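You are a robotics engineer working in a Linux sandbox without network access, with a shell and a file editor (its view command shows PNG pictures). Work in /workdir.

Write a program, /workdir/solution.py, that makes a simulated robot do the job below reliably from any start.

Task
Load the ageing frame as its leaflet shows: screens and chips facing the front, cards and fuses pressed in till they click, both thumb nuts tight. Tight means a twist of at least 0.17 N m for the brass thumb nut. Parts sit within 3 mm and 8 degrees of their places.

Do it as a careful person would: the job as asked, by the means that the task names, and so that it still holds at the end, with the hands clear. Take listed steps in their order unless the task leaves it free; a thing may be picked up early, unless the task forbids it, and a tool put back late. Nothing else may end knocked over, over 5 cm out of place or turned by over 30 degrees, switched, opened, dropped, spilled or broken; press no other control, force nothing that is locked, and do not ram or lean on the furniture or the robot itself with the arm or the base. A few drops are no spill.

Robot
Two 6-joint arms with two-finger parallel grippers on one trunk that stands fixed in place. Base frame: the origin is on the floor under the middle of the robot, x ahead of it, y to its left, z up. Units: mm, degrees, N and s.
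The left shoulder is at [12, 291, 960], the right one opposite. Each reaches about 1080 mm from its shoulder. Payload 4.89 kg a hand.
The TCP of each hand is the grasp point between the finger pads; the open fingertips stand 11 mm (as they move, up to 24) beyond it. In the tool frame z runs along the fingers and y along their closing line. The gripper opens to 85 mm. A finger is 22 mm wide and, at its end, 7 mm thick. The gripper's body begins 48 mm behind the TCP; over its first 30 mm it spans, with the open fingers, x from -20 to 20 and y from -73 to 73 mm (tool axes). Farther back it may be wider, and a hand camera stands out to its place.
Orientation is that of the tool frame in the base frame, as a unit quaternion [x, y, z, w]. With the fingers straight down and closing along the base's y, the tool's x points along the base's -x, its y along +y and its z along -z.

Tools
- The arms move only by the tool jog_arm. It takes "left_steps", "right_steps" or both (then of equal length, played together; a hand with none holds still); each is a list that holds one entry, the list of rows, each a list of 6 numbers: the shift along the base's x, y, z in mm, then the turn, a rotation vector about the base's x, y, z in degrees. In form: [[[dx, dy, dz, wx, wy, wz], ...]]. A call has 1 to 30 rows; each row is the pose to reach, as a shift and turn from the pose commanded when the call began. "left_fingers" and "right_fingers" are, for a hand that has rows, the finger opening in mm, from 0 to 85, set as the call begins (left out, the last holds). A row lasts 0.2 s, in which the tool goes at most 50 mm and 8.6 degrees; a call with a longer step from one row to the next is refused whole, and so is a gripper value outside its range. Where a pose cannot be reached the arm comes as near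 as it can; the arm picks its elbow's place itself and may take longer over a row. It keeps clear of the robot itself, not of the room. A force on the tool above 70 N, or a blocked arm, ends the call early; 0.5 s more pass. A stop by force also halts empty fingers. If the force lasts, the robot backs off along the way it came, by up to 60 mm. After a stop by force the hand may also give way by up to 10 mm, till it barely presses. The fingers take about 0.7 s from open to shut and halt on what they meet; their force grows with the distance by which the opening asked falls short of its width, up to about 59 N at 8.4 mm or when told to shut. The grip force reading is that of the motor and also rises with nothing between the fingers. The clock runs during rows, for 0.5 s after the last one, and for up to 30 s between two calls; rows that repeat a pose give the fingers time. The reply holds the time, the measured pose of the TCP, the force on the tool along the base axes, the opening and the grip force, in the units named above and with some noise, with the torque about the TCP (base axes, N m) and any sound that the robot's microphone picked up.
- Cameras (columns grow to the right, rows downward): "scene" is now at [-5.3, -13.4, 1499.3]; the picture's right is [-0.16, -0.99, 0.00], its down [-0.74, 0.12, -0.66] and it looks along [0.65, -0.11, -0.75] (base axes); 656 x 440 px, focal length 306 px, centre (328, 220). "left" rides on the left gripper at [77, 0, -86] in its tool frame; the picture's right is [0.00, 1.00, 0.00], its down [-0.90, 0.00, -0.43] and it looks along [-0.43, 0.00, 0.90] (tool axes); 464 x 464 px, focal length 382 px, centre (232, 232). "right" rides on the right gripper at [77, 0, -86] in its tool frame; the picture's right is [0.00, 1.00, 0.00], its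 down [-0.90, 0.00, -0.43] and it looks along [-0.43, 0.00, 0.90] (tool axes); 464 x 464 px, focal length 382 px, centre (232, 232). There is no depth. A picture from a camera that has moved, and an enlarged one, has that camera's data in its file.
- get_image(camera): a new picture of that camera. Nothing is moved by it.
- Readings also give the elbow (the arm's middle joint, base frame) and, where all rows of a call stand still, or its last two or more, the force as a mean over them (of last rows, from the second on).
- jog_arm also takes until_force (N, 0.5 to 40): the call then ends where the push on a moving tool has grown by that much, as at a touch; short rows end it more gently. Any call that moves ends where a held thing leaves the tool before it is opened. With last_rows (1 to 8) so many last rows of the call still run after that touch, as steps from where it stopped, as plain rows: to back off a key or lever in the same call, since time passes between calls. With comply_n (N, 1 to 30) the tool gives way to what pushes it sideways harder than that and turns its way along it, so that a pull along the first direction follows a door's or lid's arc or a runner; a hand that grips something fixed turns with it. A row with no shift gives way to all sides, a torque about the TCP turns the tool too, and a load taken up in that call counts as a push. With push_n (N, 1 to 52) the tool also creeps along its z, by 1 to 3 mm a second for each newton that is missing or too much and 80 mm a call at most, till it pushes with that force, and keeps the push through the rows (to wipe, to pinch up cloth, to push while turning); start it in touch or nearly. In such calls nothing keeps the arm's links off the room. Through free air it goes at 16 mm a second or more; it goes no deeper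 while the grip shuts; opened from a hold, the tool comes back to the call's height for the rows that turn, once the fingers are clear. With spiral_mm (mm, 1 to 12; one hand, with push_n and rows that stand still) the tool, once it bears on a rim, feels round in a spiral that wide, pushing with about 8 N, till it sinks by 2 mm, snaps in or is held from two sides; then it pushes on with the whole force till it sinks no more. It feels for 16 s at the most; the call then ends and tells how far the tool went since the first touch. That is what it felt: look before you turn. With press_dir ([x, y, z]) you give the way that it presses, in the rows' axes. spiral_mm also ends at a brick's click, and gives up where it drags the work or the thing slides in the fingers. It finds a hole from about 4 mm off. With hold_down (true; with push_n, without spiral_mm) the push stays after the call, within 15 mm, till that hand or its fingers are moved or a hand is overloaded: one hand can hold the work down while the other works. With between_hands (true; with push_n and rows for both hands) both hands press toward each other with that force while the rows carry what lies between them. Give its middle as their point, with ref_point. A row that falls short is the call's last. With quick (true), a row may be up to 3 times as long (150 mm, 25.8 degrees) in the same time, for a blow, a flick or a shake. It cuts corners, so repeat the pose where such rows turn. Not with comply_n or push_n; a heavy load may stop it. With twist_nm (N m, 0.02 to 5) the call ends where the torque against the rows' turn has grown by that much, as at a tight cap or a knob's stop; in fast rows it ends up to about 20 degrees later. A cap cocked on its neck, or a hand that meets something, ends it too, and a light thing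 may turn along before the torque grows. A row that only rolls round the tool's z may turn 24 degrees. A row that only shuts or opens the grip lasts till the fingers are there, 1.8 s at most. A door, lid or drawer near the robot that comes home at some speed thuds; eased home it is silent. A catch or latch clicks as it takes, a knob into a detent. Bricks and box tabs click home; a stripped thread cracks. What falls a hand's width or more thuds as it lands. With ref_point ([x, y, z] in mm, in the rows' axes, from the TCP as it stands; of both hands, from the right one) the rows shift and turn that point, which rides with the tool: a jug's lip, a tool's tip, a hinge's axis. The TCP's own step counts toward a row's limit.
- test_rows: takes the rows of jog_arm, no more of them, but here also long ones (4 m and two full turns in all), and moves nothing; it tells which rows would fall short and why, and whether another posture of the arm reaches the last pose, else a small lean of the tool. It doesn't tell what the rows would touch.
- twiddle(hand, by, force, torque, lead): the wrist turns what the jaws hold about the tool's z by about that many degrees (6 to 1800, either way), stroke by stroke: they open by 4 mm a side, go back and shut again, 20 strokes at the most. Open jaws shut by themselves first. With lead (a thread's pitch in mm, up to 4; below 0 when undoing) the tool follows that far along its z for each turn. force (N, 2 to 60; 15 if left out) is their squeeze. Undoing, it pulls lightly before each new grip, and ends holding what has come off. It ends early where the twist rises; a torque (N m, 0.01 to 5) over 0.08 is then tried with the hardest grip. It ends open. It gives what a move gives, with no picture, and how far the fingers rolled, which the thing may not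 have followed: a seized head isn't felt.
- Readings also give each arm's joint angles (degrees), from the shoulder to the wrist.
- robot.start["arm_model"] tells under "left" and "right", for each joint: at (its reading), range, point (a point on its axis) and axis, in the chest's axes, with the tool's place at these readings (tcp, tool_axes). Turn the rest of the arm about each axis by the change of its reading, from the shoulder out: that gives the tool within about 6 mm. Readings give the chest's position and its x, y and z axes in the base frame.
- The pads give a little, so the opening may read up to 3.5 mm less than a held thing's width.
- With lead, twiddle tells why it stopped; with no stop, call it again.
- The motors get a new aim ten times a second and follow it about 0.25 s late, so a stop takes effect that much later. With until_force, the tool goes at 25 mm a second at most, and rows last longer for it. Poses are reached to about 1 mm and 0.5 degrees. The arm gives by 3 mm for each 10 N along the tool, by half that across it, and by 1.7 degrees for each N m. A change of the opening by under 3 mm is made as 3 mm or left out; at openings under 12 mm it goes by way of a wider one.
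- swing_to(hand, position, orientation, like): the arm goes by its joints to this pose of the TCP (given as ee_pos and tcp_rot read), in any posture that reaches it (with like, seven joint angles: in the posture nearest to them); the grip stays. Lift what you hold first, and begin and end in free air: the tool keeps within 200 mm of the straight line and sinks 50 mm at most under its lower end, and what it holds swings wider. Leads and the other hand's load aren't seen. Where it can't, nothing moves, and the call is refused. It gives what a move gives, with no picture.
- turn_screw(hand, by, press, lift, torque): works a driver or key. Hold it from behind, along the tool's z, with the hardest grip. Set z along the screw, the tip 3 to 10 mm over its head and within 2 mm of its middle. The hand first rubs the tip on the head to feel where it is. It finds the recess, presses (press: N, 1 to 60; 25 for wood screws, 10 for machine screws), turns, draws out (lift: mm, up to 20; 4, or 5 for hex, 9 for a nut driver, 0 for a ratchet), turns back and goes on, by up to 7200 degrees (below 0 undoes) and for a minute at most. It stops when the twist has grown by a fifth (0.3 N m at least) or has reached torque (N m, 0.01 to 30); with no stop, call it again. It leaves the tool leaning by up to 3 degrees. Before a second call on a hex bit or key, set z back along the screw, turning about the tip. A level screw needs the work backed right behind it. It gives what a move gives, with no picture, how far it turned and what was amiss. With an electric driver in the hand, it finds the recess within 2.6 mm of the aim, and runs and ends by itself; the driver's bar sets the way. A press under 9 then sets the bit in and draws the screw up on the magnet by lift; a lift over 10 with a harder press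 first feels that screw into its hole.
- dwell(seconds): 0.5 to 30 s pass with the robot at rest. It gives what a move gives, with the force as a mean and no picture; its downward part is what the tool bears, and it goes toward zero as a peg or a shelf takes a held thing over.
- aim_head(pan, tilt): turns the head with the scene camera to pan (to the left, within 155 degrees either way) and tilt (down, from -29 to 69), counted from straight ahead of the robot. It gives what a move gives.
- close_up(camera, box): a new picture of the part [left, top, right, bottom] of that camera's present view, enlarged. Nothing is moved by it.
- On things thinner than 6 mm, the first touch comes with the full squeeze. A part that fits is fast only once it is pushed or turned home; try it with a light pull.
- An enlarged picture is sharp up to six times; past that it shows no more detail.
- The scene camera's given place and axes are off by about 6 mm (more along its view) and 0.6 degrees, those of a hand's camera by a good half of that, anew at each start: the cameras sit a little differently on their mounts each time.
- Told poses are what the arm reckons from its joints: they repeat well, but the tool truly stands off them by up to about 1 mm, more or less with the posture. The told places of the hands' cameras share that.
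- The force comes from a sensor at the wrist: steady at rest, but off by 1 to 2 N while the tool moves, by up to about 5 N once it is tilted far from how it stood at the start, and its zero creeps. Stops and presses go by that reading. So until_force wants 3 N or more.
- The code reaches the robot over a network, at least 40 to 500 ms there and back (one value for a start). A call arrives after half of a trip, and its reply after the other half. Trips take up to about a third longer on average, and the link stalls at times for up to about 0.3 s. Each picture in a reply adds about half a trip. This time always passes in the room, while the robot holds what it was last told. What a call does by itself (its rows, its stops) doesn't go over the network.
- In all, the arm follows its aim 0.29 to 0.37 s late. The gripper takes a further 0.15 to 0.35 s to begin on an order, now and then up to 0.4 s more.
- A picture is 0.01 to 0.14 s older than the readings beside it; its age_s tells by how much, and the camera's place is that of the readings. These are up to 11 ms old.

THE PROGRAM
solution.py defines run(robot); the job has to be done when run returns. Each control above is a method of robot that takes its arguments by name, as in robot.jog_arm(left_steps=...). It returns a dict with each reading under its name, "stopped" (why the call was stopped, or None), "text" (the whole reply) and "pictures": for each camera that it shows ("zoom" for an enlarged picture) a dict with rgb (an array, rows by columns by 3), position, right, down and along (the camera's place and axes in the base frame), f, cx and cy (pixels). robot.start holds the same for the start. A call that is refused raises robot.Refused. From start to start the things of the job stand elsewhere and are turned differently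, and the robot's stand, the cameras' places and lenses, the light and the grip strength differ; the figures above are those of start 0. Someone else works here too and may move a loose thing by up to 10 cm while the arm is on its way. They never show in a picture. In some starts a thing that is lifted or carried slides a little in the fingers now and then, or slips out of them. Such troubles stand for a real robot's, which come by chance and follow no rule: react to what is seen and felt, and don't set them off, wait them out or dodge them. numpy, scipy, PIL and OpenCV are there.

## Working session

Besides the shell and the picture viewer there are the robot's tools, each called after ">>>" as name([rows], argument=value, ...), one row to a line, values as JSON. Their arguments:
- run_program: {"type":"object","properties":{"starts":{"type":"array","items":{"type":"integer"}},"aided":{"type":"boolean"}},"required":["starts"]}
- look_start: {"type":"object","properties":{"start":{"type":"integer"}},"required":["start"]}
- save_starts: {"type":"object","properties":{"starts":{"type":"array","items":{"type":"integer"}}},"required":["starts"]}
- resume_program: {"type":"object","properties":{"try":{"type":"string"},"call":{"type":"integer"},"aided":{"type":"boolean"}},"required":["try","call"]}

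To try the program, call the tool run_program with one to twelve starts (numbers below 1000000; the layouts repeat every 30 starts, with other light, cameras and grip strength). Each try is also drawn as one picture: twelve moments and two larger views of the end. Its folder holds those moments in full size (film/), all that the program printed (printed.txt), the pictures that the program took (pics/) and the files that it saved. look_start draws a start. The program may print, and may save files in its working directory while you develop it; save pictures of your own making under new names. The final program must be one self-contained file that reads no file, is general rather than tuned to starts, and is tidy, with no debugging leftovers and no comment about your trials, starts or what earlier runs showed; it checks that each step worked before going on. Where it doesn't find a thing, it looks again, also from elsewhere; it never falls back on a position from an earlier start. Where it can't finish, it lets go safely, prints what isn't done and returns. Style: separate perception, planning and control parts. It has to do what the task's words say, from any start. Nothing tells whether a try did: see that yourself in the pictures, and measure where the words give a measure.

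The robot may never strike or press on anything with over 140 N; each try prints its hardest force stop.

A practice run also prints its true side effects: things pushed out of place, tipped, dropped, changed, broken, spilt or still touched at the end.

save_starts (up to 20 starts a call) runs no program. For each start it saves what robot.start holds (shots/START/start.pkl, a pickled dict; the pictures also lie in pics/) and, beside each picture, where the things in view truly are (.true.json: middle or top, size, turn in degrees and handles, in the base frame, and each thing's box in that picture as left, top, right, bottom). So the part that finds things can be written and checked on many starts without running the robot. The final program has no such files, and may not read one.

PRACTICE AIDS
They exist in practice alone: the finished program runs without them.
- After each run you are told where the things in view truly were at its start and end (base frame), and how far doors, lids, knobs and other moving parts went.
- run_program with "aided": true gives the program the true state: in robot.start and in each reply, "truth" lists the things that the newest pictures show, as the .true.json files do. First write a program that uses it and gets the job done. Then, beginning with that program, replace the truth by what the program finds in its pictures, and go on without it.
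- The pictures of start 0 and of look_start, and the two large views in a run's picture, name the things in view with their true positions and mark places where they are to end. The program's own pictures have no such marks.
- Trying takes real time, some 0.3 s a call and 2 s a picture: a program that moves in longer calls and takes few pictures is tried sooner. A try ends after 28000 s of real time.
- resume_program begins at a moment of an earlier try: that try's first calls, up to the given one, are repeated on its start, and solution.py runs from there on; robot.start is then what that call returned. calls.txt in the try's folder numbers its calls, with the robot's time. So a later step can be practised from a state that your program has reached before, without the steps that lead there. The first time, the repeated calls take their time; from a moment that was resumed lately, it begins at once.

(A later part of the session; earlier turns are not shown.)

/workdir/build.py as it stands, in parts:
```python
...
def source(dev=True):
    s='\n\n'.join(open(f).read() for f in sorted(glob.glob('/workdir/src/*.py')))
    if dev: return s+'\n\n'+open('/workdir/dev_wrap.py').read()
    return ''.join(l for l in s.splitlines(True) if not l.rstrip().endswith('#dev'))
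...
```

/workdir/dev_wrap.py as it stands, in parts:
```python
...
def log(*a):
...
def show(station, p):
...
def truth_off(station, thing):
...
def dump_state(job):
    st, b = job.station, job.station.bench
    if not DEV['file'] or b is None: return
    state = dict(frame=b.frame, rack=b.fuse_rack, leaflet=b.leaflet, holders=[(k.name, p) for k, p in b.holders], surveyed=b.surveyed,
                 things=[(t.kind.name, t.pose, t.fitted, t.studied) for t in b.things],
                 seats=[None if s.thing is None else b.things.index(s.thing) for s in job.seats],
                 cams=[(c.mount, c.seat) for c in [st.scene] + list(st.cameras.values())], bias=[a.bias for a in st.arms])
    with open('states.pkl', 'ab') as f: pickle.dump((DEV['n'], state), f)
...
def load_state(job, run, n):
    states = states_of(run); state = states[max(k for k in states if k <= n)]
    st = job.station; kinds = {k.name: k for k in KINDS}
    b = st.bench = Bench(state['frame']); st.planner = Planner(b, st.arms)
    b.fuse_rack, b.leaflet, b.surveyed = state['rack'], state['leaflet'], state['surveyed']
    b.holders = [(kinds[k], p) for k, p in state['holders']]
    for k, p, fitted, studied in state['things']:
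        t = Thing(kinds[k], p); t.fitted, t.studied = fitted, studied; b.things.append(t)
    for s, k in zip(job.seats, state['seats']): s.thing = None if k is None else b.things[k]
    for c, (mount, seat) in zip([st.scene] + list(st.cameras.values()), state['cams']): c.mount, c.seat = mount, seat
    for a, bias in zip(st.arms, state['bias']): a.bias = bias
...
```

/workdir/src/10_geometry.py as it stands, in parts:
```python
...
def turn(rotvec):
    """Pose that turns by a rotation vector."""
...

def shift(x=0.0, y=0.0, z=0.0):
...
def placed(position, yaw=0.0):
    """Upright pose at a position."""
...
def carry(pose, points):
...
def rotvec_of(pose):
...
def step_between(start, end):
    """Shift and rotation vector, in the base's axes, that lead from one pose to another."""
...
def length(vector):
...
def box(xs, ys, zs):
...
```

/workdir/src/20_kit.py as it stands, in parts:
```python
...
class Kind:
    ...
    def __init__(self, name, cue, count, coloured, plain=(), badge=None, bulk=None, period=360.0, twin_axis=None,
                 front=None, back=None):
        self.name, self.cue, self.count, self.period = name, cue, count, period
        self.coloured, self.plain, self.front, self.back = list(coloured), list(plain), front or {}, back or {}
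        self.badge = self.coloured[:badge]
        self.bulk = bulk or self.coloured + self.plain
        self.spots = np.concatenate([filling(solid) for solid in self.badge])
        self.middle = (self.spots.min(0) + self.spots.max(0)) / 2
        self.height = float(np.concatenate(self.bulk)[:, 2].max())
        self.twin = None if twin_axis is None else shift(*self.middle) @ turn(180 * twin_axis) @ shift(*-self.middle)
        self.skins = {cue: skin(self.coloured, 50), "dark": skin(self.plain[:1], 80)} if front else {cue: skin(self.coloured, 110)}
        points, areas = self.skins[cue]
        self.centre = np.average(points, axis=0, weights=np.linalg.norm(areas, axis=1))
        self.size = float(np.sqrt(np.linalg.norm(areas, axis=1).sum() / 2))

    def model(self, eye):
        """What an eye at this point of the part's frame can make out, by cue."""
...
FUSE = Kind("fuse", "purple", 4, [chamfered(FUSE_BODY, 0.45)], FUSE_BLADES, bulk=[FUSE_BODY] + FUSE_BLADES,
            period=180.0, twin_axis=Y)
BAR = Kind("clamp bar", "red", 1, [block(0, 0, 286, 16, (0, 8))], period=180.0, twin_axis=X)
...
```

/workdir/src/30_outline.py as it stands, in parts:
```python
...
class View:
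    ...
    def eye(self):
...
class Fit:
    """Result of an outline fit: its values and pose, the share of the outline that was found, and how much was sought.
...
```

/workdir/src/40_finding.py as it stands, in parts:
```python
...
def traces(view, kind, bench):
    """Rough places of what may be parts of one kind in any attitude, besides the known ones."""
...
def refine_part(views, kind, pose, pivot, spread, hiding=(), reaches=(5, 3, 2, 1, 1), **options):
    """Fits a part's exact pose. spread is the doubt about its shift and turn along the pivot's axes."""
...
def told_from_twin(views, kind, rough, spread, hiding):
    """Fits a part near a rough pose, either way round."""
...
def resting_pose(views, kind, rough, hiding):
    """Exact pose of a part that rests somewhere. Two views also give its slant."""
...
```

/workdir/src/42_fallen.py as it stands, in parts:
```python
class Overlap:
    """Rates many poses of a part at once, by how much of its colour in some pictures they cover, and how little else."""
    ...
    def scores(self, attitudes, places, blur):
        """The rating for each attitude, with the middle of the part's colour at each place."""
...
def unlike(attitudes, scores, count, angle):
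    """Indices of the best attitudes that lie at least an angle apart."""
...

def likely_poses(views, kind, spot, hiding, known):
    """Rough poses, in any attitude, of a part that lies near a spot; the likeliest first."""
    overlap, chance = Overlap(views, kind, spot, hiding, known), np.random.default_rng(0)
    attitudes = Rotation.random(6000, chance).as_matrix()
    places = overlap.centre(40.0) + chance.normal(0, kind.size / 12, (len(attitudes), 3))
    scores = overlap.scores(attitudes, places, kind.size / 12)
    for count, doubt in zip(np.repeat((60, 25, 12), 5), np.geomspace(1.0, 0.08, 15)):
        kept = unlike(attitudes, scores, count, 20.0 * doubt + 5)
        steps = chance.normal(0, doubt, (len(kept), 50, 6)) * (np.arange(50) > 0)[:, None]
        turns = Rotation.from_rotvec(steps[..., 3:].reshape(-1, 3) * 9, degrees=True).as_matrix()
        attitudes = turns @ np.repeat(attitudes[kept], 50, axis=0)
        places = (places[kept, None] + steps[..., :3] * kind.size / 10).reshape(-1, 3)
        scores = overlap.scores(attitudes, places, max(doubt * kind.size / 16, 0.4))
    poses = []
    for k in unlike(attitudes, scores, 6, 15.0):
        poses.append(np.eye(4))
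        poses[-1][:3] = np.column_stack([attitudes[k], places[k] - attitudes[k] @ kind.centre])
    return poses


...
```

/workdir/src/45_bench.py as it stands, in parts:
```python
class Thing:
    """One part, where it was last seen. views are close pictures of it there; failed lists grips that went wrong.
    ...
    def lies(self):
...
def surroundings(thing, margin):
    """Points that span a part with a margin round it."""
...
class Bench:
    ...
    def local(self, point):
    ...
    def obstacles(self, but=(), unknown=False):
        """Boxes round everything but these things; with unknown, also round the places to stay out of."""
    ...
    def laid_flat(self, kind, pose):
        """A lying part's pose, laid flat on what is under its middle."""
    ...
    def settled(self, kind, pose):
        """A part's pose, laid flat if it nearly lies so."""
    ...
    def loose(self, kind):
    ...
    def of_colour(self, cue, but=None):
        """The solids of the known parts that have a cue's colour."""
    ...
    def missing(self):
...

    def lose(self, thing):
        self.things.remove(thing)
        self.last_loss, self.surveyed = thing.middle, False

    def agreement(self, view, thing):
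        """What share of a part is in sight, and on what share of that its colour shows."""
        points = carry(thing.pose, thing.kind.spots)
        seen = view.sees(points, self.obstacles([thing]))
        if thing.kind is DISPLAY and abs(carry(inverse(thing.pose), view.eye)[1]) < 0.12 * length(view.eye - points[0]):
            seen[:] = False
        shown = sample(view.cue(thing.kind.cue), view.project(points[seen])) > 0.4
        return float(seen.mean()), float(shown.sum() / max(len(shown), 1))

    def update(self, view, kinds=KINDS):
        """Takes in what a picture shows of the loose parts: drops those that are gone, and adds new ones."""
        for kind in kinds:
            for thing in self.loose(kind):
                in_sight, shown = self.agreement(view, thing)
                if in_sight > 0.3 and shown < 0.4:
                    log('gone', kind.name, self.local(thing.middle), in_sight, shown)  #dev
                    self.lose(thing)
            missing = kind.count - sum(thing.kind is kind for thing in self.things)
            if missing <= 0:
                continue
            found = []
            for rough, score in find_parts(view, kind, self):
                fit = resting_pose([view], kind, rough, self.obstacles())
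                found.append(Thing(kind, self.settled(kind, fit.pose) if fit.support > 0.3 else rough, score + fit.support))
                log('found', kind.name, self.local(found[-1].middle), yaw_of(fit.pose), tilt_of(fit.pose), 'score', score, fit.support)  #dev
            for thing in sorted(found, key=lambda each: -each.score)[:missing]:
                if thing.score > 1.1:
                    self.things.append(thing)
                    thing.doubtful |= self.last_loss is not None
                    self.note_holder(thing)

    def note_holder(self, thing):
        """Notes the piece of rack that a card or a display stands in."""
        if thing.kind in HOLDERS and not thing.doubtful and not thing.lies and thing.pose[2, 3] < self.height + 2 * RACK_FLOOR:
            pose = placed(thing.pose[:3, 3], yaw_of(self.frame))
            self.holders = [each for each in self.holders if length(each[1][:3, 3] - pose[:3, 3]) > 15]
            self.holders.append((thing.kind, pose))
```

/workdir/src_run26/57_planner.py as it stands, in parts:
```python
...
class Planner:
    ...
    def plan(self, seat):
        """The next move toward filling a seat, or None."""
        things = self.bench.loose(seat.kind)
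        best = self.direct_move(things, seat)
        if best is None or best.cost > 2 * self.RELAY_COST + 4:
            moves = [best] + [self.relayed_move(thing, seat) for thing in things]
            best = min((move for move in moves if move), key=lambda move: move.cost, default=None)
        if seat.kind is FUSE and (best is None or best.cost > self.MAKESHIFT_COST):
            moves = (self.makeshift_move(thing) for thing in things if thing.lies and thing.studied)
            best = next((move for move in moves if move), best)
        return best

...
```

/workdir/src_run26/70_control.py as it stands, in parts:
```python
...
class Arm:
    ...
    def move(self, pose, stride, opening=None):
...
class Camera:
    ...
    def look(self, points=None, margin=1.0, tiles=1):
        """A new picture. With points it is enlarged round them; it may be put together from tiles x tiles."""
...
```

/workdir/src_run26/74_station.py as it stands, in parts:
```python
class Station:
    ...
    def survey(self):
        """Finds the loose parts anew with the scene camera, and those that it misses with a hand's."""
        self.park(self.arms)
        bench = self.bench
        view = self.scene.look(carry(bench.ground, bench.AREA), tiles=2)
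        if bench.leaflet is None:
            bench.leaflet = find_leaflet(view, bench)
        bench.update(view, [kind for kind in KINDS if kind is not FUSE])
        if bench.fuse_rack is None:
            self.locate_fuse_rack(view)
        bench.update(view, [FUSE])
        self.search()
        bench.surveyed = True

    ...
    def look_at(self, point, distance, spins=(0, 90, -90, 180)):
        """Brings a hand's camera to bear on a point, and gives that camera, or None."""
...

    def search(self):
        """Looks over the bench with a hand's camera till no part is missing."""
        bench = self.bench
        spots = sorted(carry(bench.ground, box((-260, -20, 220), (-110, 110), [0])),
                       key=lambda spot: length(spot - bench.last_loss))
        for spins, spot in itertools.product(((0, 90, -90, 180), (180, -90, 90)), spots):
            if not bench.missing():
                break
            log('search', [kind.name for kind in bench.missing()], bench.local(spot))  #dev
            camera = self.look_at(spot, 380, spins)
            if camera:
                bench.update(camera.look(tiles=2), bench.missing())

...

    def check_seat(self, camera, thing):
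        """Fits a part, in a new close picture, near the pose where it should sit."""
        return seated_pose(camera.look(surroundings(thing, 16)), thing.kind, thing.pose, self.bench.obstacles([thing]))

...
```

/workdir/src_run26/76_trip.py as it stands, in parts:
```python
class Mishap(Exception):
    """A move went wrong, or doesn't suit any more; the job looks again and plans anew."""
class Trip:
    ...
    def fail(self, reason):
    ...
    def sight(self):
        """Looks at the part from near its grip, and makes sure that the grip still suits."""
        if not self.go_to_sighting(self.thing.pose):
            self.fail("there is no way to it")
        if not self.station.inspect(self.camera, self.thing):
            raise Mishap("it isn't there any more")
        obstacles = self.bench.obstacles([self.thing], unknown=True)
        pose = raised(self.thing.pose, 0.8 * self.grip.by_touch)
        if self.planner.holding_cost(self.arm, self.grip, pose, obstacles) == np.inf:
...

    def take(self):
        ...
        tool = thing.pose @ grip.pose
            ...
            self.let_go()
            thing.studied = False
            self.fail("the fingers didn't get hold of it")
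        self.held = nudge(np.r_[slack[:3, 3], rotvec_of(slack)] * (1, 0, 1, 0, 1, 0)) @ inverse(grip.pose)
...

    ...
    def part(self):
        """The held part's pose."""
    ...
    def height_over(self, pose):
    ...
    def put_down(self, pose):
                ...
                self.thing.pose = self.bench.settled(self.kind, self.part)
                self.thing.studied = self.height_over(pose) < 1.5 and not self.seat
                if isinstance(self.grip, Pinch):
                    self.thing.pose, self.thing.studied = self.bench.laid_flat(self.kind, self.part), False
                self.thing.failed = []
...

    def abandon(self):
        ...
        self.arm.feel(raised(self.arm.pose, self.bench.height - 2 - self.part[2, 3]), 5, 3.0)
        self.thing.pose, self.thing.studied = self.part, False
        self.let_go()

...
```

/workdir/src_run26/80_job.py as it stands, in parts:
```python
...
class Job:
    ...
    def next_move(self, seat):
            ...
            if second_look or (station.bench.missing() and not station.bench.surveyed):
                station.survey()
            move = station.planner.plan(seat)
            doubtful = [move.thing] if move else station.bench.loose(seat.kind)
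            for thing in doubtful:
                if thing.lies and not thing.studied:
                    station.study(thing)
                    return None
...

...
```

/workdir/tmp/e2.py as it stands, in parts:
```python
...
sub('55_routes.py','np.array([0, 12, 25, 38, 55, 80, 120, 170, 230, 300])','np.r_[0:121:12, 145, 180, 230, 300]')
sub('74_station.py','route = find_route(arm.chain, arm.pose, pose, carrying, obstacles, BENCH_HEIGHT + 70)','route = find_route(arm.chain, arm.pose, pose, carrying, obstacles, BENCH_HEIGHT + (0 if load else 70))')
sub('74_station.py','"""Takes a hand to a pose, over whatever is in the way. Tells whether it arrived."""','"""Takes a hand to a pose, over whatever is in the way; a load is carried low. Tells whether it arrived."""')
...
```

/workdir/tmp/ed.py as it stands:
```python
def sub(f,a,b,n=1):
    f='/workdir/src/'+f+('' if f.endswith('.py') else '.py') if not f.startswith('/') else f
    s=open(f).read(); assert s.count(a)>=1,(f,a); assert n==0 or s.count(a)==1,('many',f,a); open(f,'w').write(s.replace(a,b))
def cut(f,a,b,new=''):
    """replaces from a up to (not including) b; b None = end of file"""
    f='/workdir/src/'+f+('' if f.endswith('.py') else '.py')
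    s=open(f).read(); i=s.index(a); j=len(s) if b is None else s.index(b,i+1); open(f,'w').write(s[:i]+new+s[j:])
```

```bash
cd /workdir && cat > tmp/e1.py <<'E'
exec(open('/workdir/tmp/ed.py').read())
cut('42_fallen','def likely_poses(','    attitudes = Rotation.random','''def likely_poses(overlap):
    """Rough poses, in any attitude, that rate well; the likeliest first."""
    kind, chance = overlap.kind, np.random.default_rng(0)
''')
cut('42_fallen','    poses = []\n',None,'''    return [shift(*places[k]) @ turn(rotvec_of(attitudes[k])) @ shift(*-kind.centre)
            for k in unlike(attitudes, scores, 6, 15.0)]


def any_pose(views, kind, guess, hiding, known):
    """Exact pose of a part that lies near a guess in any attitude. known holds other solids of its colour."""
    overlap, spread = Overlap(views, kind, carry(guess, kind.centre), hiding, known), (3, 3, 3, 8, 8, 8)
    fits = [refine_part(views, kind, pose, placed(carry(pose, kind.centre)), spread, hiding, (4, 3, 2, 1, 1))
            for pose in [guess] + likely_poses(overlap)]
    fits[0].merit *= 1.05
    poses = np.array([fit.pose for fit in fits])
    covers = overlap.scores(poses[:, :3, :3], poses[:, :3] @ np.r_[kind.centre, 1], 0.4) / (len(views) * kind.size ** 2)
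    log('any pose', kind.name, np.round([fit.merit for fit in fits]), np.array([fit.support for fit in fits]), covers)  #dev
    if covers.max() < 0.08:
        return Fit(None, guess)
    best = max(itertools.compress(fits, covers >= 0.08), key=lambda fit: fit.merit)
    return best if kind.twin is None else told_from_twin(views, kind, best.pose, spread, hiding)
''')
sub('20_kit','''        self.size = float(np.sqrt(np.linalg.norm(areas, axis=1).sum() / 2))
''','''        self.size = float(np.sqrt(np.linalg.norm(areas, axis=1).sum() / 2))
        self.span = float(np.linalg.norm(np.concatenate(self.bulk) - self.centre, axis=1).max())
''')
sub('45_bench','''    def lose(self, thing):
        self.things.remove(thing)
        self.last_loss, self.surveyed = thing.middle, False
''','''    def lose(self, thing):
        """Forgets a part that isn't where it was."""
        self.things.remove(thing)
        self.last_loss, self.decoys, self.surveyed = thing.middle, [], False

    def dismiss(self, thing):
        """Forgets what only looked like a part."""
        self.things.remove(thing)
        self.decoys.append((thing.kind, thing.middle))
        self.surveyed = False

    def is_decoy(self, thing):
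        return any(kind is thing.kind and length(spot - thing.middle) < 15 for kind, spot in self.decoys)
''')
sub('45_bench','''        """Takes in what a picture shows of the loose parts: drops those that are gone, and adds new ones."""
''','''        """Takes in what a picture shows of the loose parts: drops those that are gone, and adds new ones.

        A part that turns up after a loss may have fallen, so it is doubtful.
        """
''')
cut('45_bench','            for thing in sorted(found, key','    def note_holder','''            found = [thing for thing in found if thing.score > 1.1 and not self.is_decoy(thing)]
            for thing in sorted(found, key=lambda each: -each.score)[:missing]:
                thing.doubtful |= self.last_loss is not None
                self.things.append(thing)
                self.note_holder(thing)

''')
sub('74_station','''        bench.update(view, [FUSE])
        self.search()
''','''        bench.update(view, [FUSE])
        self.search(view)
''')
cut('74_station','    def search(self)','    def check_seat','''    def search(self, overview):
        """Follows up what an overview shows, then looks over the bench with a hand's camera till no part is missing."""
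        bench = self.bench
        self.follow_up(overview)
        spots = list(carry(bench.ground, box((-260, -20, 220), (-110, 110), [0])))
        if bench.last_loss is not None:
            spots = sorted(spots + [np.r_[bench.last_loss[:2], bench.height]], key=lambda spot: length(spot - bench.last_loss))
        for spins, spot in itertools.product(((0, 90, -90, 180), (180, -90, 90)), spots):
            if not bench.missing():
                break
            log('search', [kind.name for kind in bench.missing()], bench.local(spot))  #dev
            camera = self.look_at(spot, 380, spins)
            if camera:
                view = camera.look(tiles=2)
                bench.update(view, bench.missing())
                self.follow_up(view)

    def follow_up(self, view):
        """Studies the parts that have just turned up, and then any patch of a missing part's colour."""
        bench = self.bench
        near = bench.frame[:3, 3] if bench.last_loss is None else bench.last_loss
        for thing in [thing for thing in bench.things if thing.doubtful and thing.kind is not FUSE]:
            self.study(thing)
        for kind in bench.missing():
            for spot in sorted(traces(view, kind, bench), key=lambda spot: length(spot - near))[:3]:
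                thing = Thing(kind, shift(*spot - kind.centre))
                log('trace', kind.name, bench.local(spot))  #dev
                if kind in bench.missing() and not bench.is_decoy(thing):
                    bench.things.append(thing)
                    self.study(thing)

    def study(self, thing):
        """Looks at a part from several sides till its pose is beyond doubt, whichever way it lies."""
        bench, kind = self.bench, thing.kind
        views, fit = [], Fit(None, thing.pose)
        for spins in ((0, 180), (90, -90), (180, 0), (-90, 90)):
            pose = fit.pose if fit.support > 0.6 else thing.pose
            spot, reach = carry(pose, kind.centre), kind.span + 25
            camera = self.look_at(spot, 380 if kind is BAR else 215, spins)
            if camera is None:
                continue
            views.append(camera.look(surroundings(Thing(kind, pose), 20) if fit.support > 0.6
                                     else spot + reach * np.r_[np.eye(3), -np.eye(3)]))
            if len(views) > 1:
                fit = any_pose(views, kind, pose, bench.obstacles([thing]), bench.of_colour(kind.cue, thing))
                log('study', kind.name, len(views), show(self, fit.pose), fit.support, fit.count, truth_off(self, Thing(kind, fit.pose)))  #dev
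            if fit.support > (0.95 if len(views) == 2 else 0.8) or len(views) == 3 and not fit.count:
                break
        if fit.support > 0.6:
            thing.pose, thing.views, thing.doubtful = bench.settled(kind, fit.pose), views, False
        else:
            bench.dismiss(thing)

    def inspect(self, camera, thing):
        """Takes a close picture of a part and corrects its pose by it. Tells whether it lies as was thought."""
        bench, kind = self.bench, thing.kind
        view = camera.look(surroundings(thing, 16))
        hiding = bench.obstacles([thing])
        fit = resting_pose([view], kind, thing.pose, hiding)
        log('inspect', kind.name, len(thing.views), show(self, fit.pose), 'moved', step_between(thing.pose, fit.pose), fit.support, fit.count)  #dev
        if fit.support < 0.45 and fit.count > 20:
            bench.lose(thing)
            bench.update(camera.look(tiles=2))
            return False
        if thing.views:
            together = resting_pose([view] + thing.views, kind, thing.pose, hiding)
            log('  together', step_between(thing.pose, together.pose), together.support, together.count)  #dev
            thing.doubtful = together.support < 0.75 * fit.support or fit.merit > view_merit(view, kind, together.pose, hiding) + 15
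            fit = together
        else:
            thing.doubtful = fit.support < 0.88
        if thing.doubtful:
            thing.views = []
        else:
            thing.pose = bench.settled(kind, fit.pose)
            bench.note_holder(thing)
        return not thing.doubtful

''')
sub('74_station',' or fit.merit > view_merit(view, kind, together.pose, hiding) + 15',' or length(carry(fit.pose, kind.middle) - thing.middle) > 4')
sub('57_planner','if thing.lies and thing.studied)','if thing.lies and not thing.doubtful)')
sub('76_trip','thing.studied = False\n            self.fail("the fingers','thing.doubtful = True\n            self.fail("the fingers')
sub('76_trip','self.thing.studied = self.height_over(pose) < 1.5 and not self.seat','self.thing.doubtful = self.height_over(pose) > 1.5 or self.thing.lies and bool(self.seat or self.kind is not FUSE)')
sub('76_trip','self.thing.pose, self.thing.studied = self.bench.laid_flat(self.kind, self.part), False','self.thing.pose, self.thing.doubtful = self.bench.laid_flat(self.kind, self.part), True')
sub('76_trip','self.thing.pose, self.thing.studied = self.part, False','self.thing.pose, self.thing.doubtful = self.part, True')
sub('76_trip','''raise Mishap("it isn't there any more")''','''raise Mishap("it doesn't lie as it was last seen")''')
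sub('80_job','''                station.survey()
''','''                station.bench.decoys = [] if second_look else station.bench.decoys
                station.survey()
''')
sub('80_job','''            doubtful = [move.thing] if move else station.bench.loose(seat.kind)
            for thing in doubtful:
                if thing.lies and not thing.studied:
''','''            for thing in [move.thing] if move else station.bench.loose(seat.kind):
                if thing.doubtful:
''')
sub('/workdir/dev_wrap.py','t.fitted, t.studied) for','t.fitted, not t.doubtful) for')
sub('/workdir/dev_wrap.py','t.fitted, t.studied = fitted, studied;','t.fitted, t.doubtful = fitted, t.lies and not studied;')
E
python3 tmp/e1.py; grep -n "def rotvec_of" -A2 src/10_geometry.py; python3 tmp/t25.py 026 card,cradle 3 1 | grep -v facing | cut -c1-200
```

```text
56:def rotvec_of(pose):
57-    return np.degrees(Rotation.from_matrix(pose[:3, :3]).as_rotvec())
58-
[0 0s] any pose green driver card [-142.  196.  196.  119.  189.   83.] [0.09 0.95 0.95 0.7  0.95 0.66] [-0.08  0.26  0.26  0.23  0.26  0.24]
026:31 green driver card off [-0.6  0.1 -1.6] tilt 5 5 sup 0.95 360 5.3
[0 0s] any pose cradle [-180.  266.   66.   37.   12.   13.  265.] [0.01 0.92 0.52 0.44 0.43 0.41 0.92] [-0.31  0.39  0.37  0.36  0.29  0.33  0.39]
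026:31 cradle off [-0.  -0.6 -2.2] tilt 91 91 sup 0.92 493 4.0
[0 0s] any pose green driver card [-70.  -2.  -2.  -2.  -1.  -4.  -0.] [0.14 0.   0.   0.   0.   0.   0.  ] [-0.17 -0.01 -0.01 -0.01 -0.01 -0.01 -0.01]
026:32 green driver card off [ 0.5  5.7 -5.2] tilt 0 3 sup 0.00 0 3.5
[0 0s] any pose cradle [-178.  257.  254.  -53.  -41.  214.  217.] [0.   0.91 0.91 0.32 0.3  0.89 0.88] [-0.34  0.41  0.41  0.41  0.37  0.37  0.37]
026:33 cradle off [-0.4 -0.1 -1.1] tilt 78 77 sup 0.91 511 4.7
[0 0s] any pose cradle [-147.   16.  272.  192.  -52.   39.] [0.07 0.4  0.92 0.74 0.28 0.43] [-0.19  0.34  0.41  0.35  0.32  0.36]
026:34 cradle off [-0.1 -0.4 -0.3] tilt 91 91 sup 0.92 512 4.7
[0 0s] any pose green driver card [-96. 210.  65.   6.   3.   9.  16.] [0.08 1.   0.84 0.55 0.78 0.83 0.94] [-0.26 -0.07 -0.04 -0.01 -0.02 -0.03 -0.02]
026:36 green driver card off [-5.2 -5.8 -3.3] tilt 0 3 sup 0.00 0 4.5
[0 0s] any pose cradle [-167.   19.   94.  320.   26.  -16.  -33.] [0.03 0.46 0.63 0.96 0.42 0.37 0.36] [-0.14  0.38  0.41  0.43  0.42  0.39  0.4 ]
026:36 cradle off [-0.1  0.3 -0.5] tilt 0 0 sup 1.00 563 4.2
[0 0s] any pose cradle [-177.  -47.  143.    5.  196.  -60.  -54.] [0.02 0.33 0.74 0.4  0.78 0.31 0.33] [-0.32  0.3   0.34  0.29  0.34  0.29  0.3 ]
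026:37 cradle off [-0.4 -0.1 -1.1] tilt 90 90 sup 0.78 504 3.3
[0 0s] any pose cradle [-179.   -9.   67.  273.  222.   42.  -80.] [0.01 0.37 0.56 0.97 0.86 0.56 0.25] [-0.33  0.43  0.4   0.42  0.44  0.37  0.37]
026:38 cradle off [ 0.6  0.2 -0.2] tilt 0 0 sup 1.00 568 4.3
[0 0s] any pose blue pattern card [-86. 339. 341.  95.  95.] [0.14 0.92 0.92 0.54 0.54] [0.18 0.68 0.68 0.64 0.64]
026:38 blue pattern card off [ 0.7 -0.3 -0.7] tilt 86 85 sup 0.92 747 5.6
[0 0s] any pose cradle [-154.   84.  -21.  207.   -1.   -1.  -50.] [0.04 0.57 0.29 0.83 0.44 0.39 0.26] [-0.11  0.4   0.33  0.4   0.36  0.35  0.35]
026:39 cradle off [ 0.   0.4 -1. ] tilt 91 91 sup 0.83 508 4.7
[0 0s] any pose green driver card [-63. 305. 305. 168. 297. 166.] [0.18 0.95 0.95 0.7  0.96 0.69] [0.08 0.41 0.41 0.4  0.41 0.4 ]
026:39 green driver card off [-0.9  0.2 -2. ] tilt 103 102 sup 0.96 637 5.9
[0 0s] any pose cradle [-136.  253.   78.  179.   63.   48.  251.] [0.03 0.97 0.54 0.82 0.55 0.49 0.96] [-0.15  0.41  0.4   0.37  0.33  0.34  0.41]
026:40 cradle off [-0.1  0.  -0.2] tilt 67 67 sup 0.97 501 4.6
[0 0s] any pose green driver card [-86. 255. 258. 119. 119.  99.] [0.08 0.99 0.99 0.64 0.64 0.62] [-0.18  0.27  0.26  0.25  0.25  0.24]
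026:40 green driver card off [-0.4  0.3 -0.5] tilt 5 5 sup 0.98 458 4.8
[0 0s] any pose cradle [-142.   -4.  269.  -70.  262.    6.  204.] [0.02 0.4  0.92 0.29 0.91 0.39 0.81] [-0.16  0.38  0.4   0.36  0.4   0.36  0.35]
026:41 cradle off [ 0.  -0.7 -1.4] tilt 90 89 sup 0.92 506 4.8
[0 0s] any pose green driver card [-78.  -0.  -2.  -2.  -3.] [0.09 0.   0.   0.   0.  ] [-0.24  0.   -0.   -0.   -0.  ]
026:41 green driver card off [ 2.5  5.7 -3. ] tilt 0 3 sup 0.00 0 3.9
```

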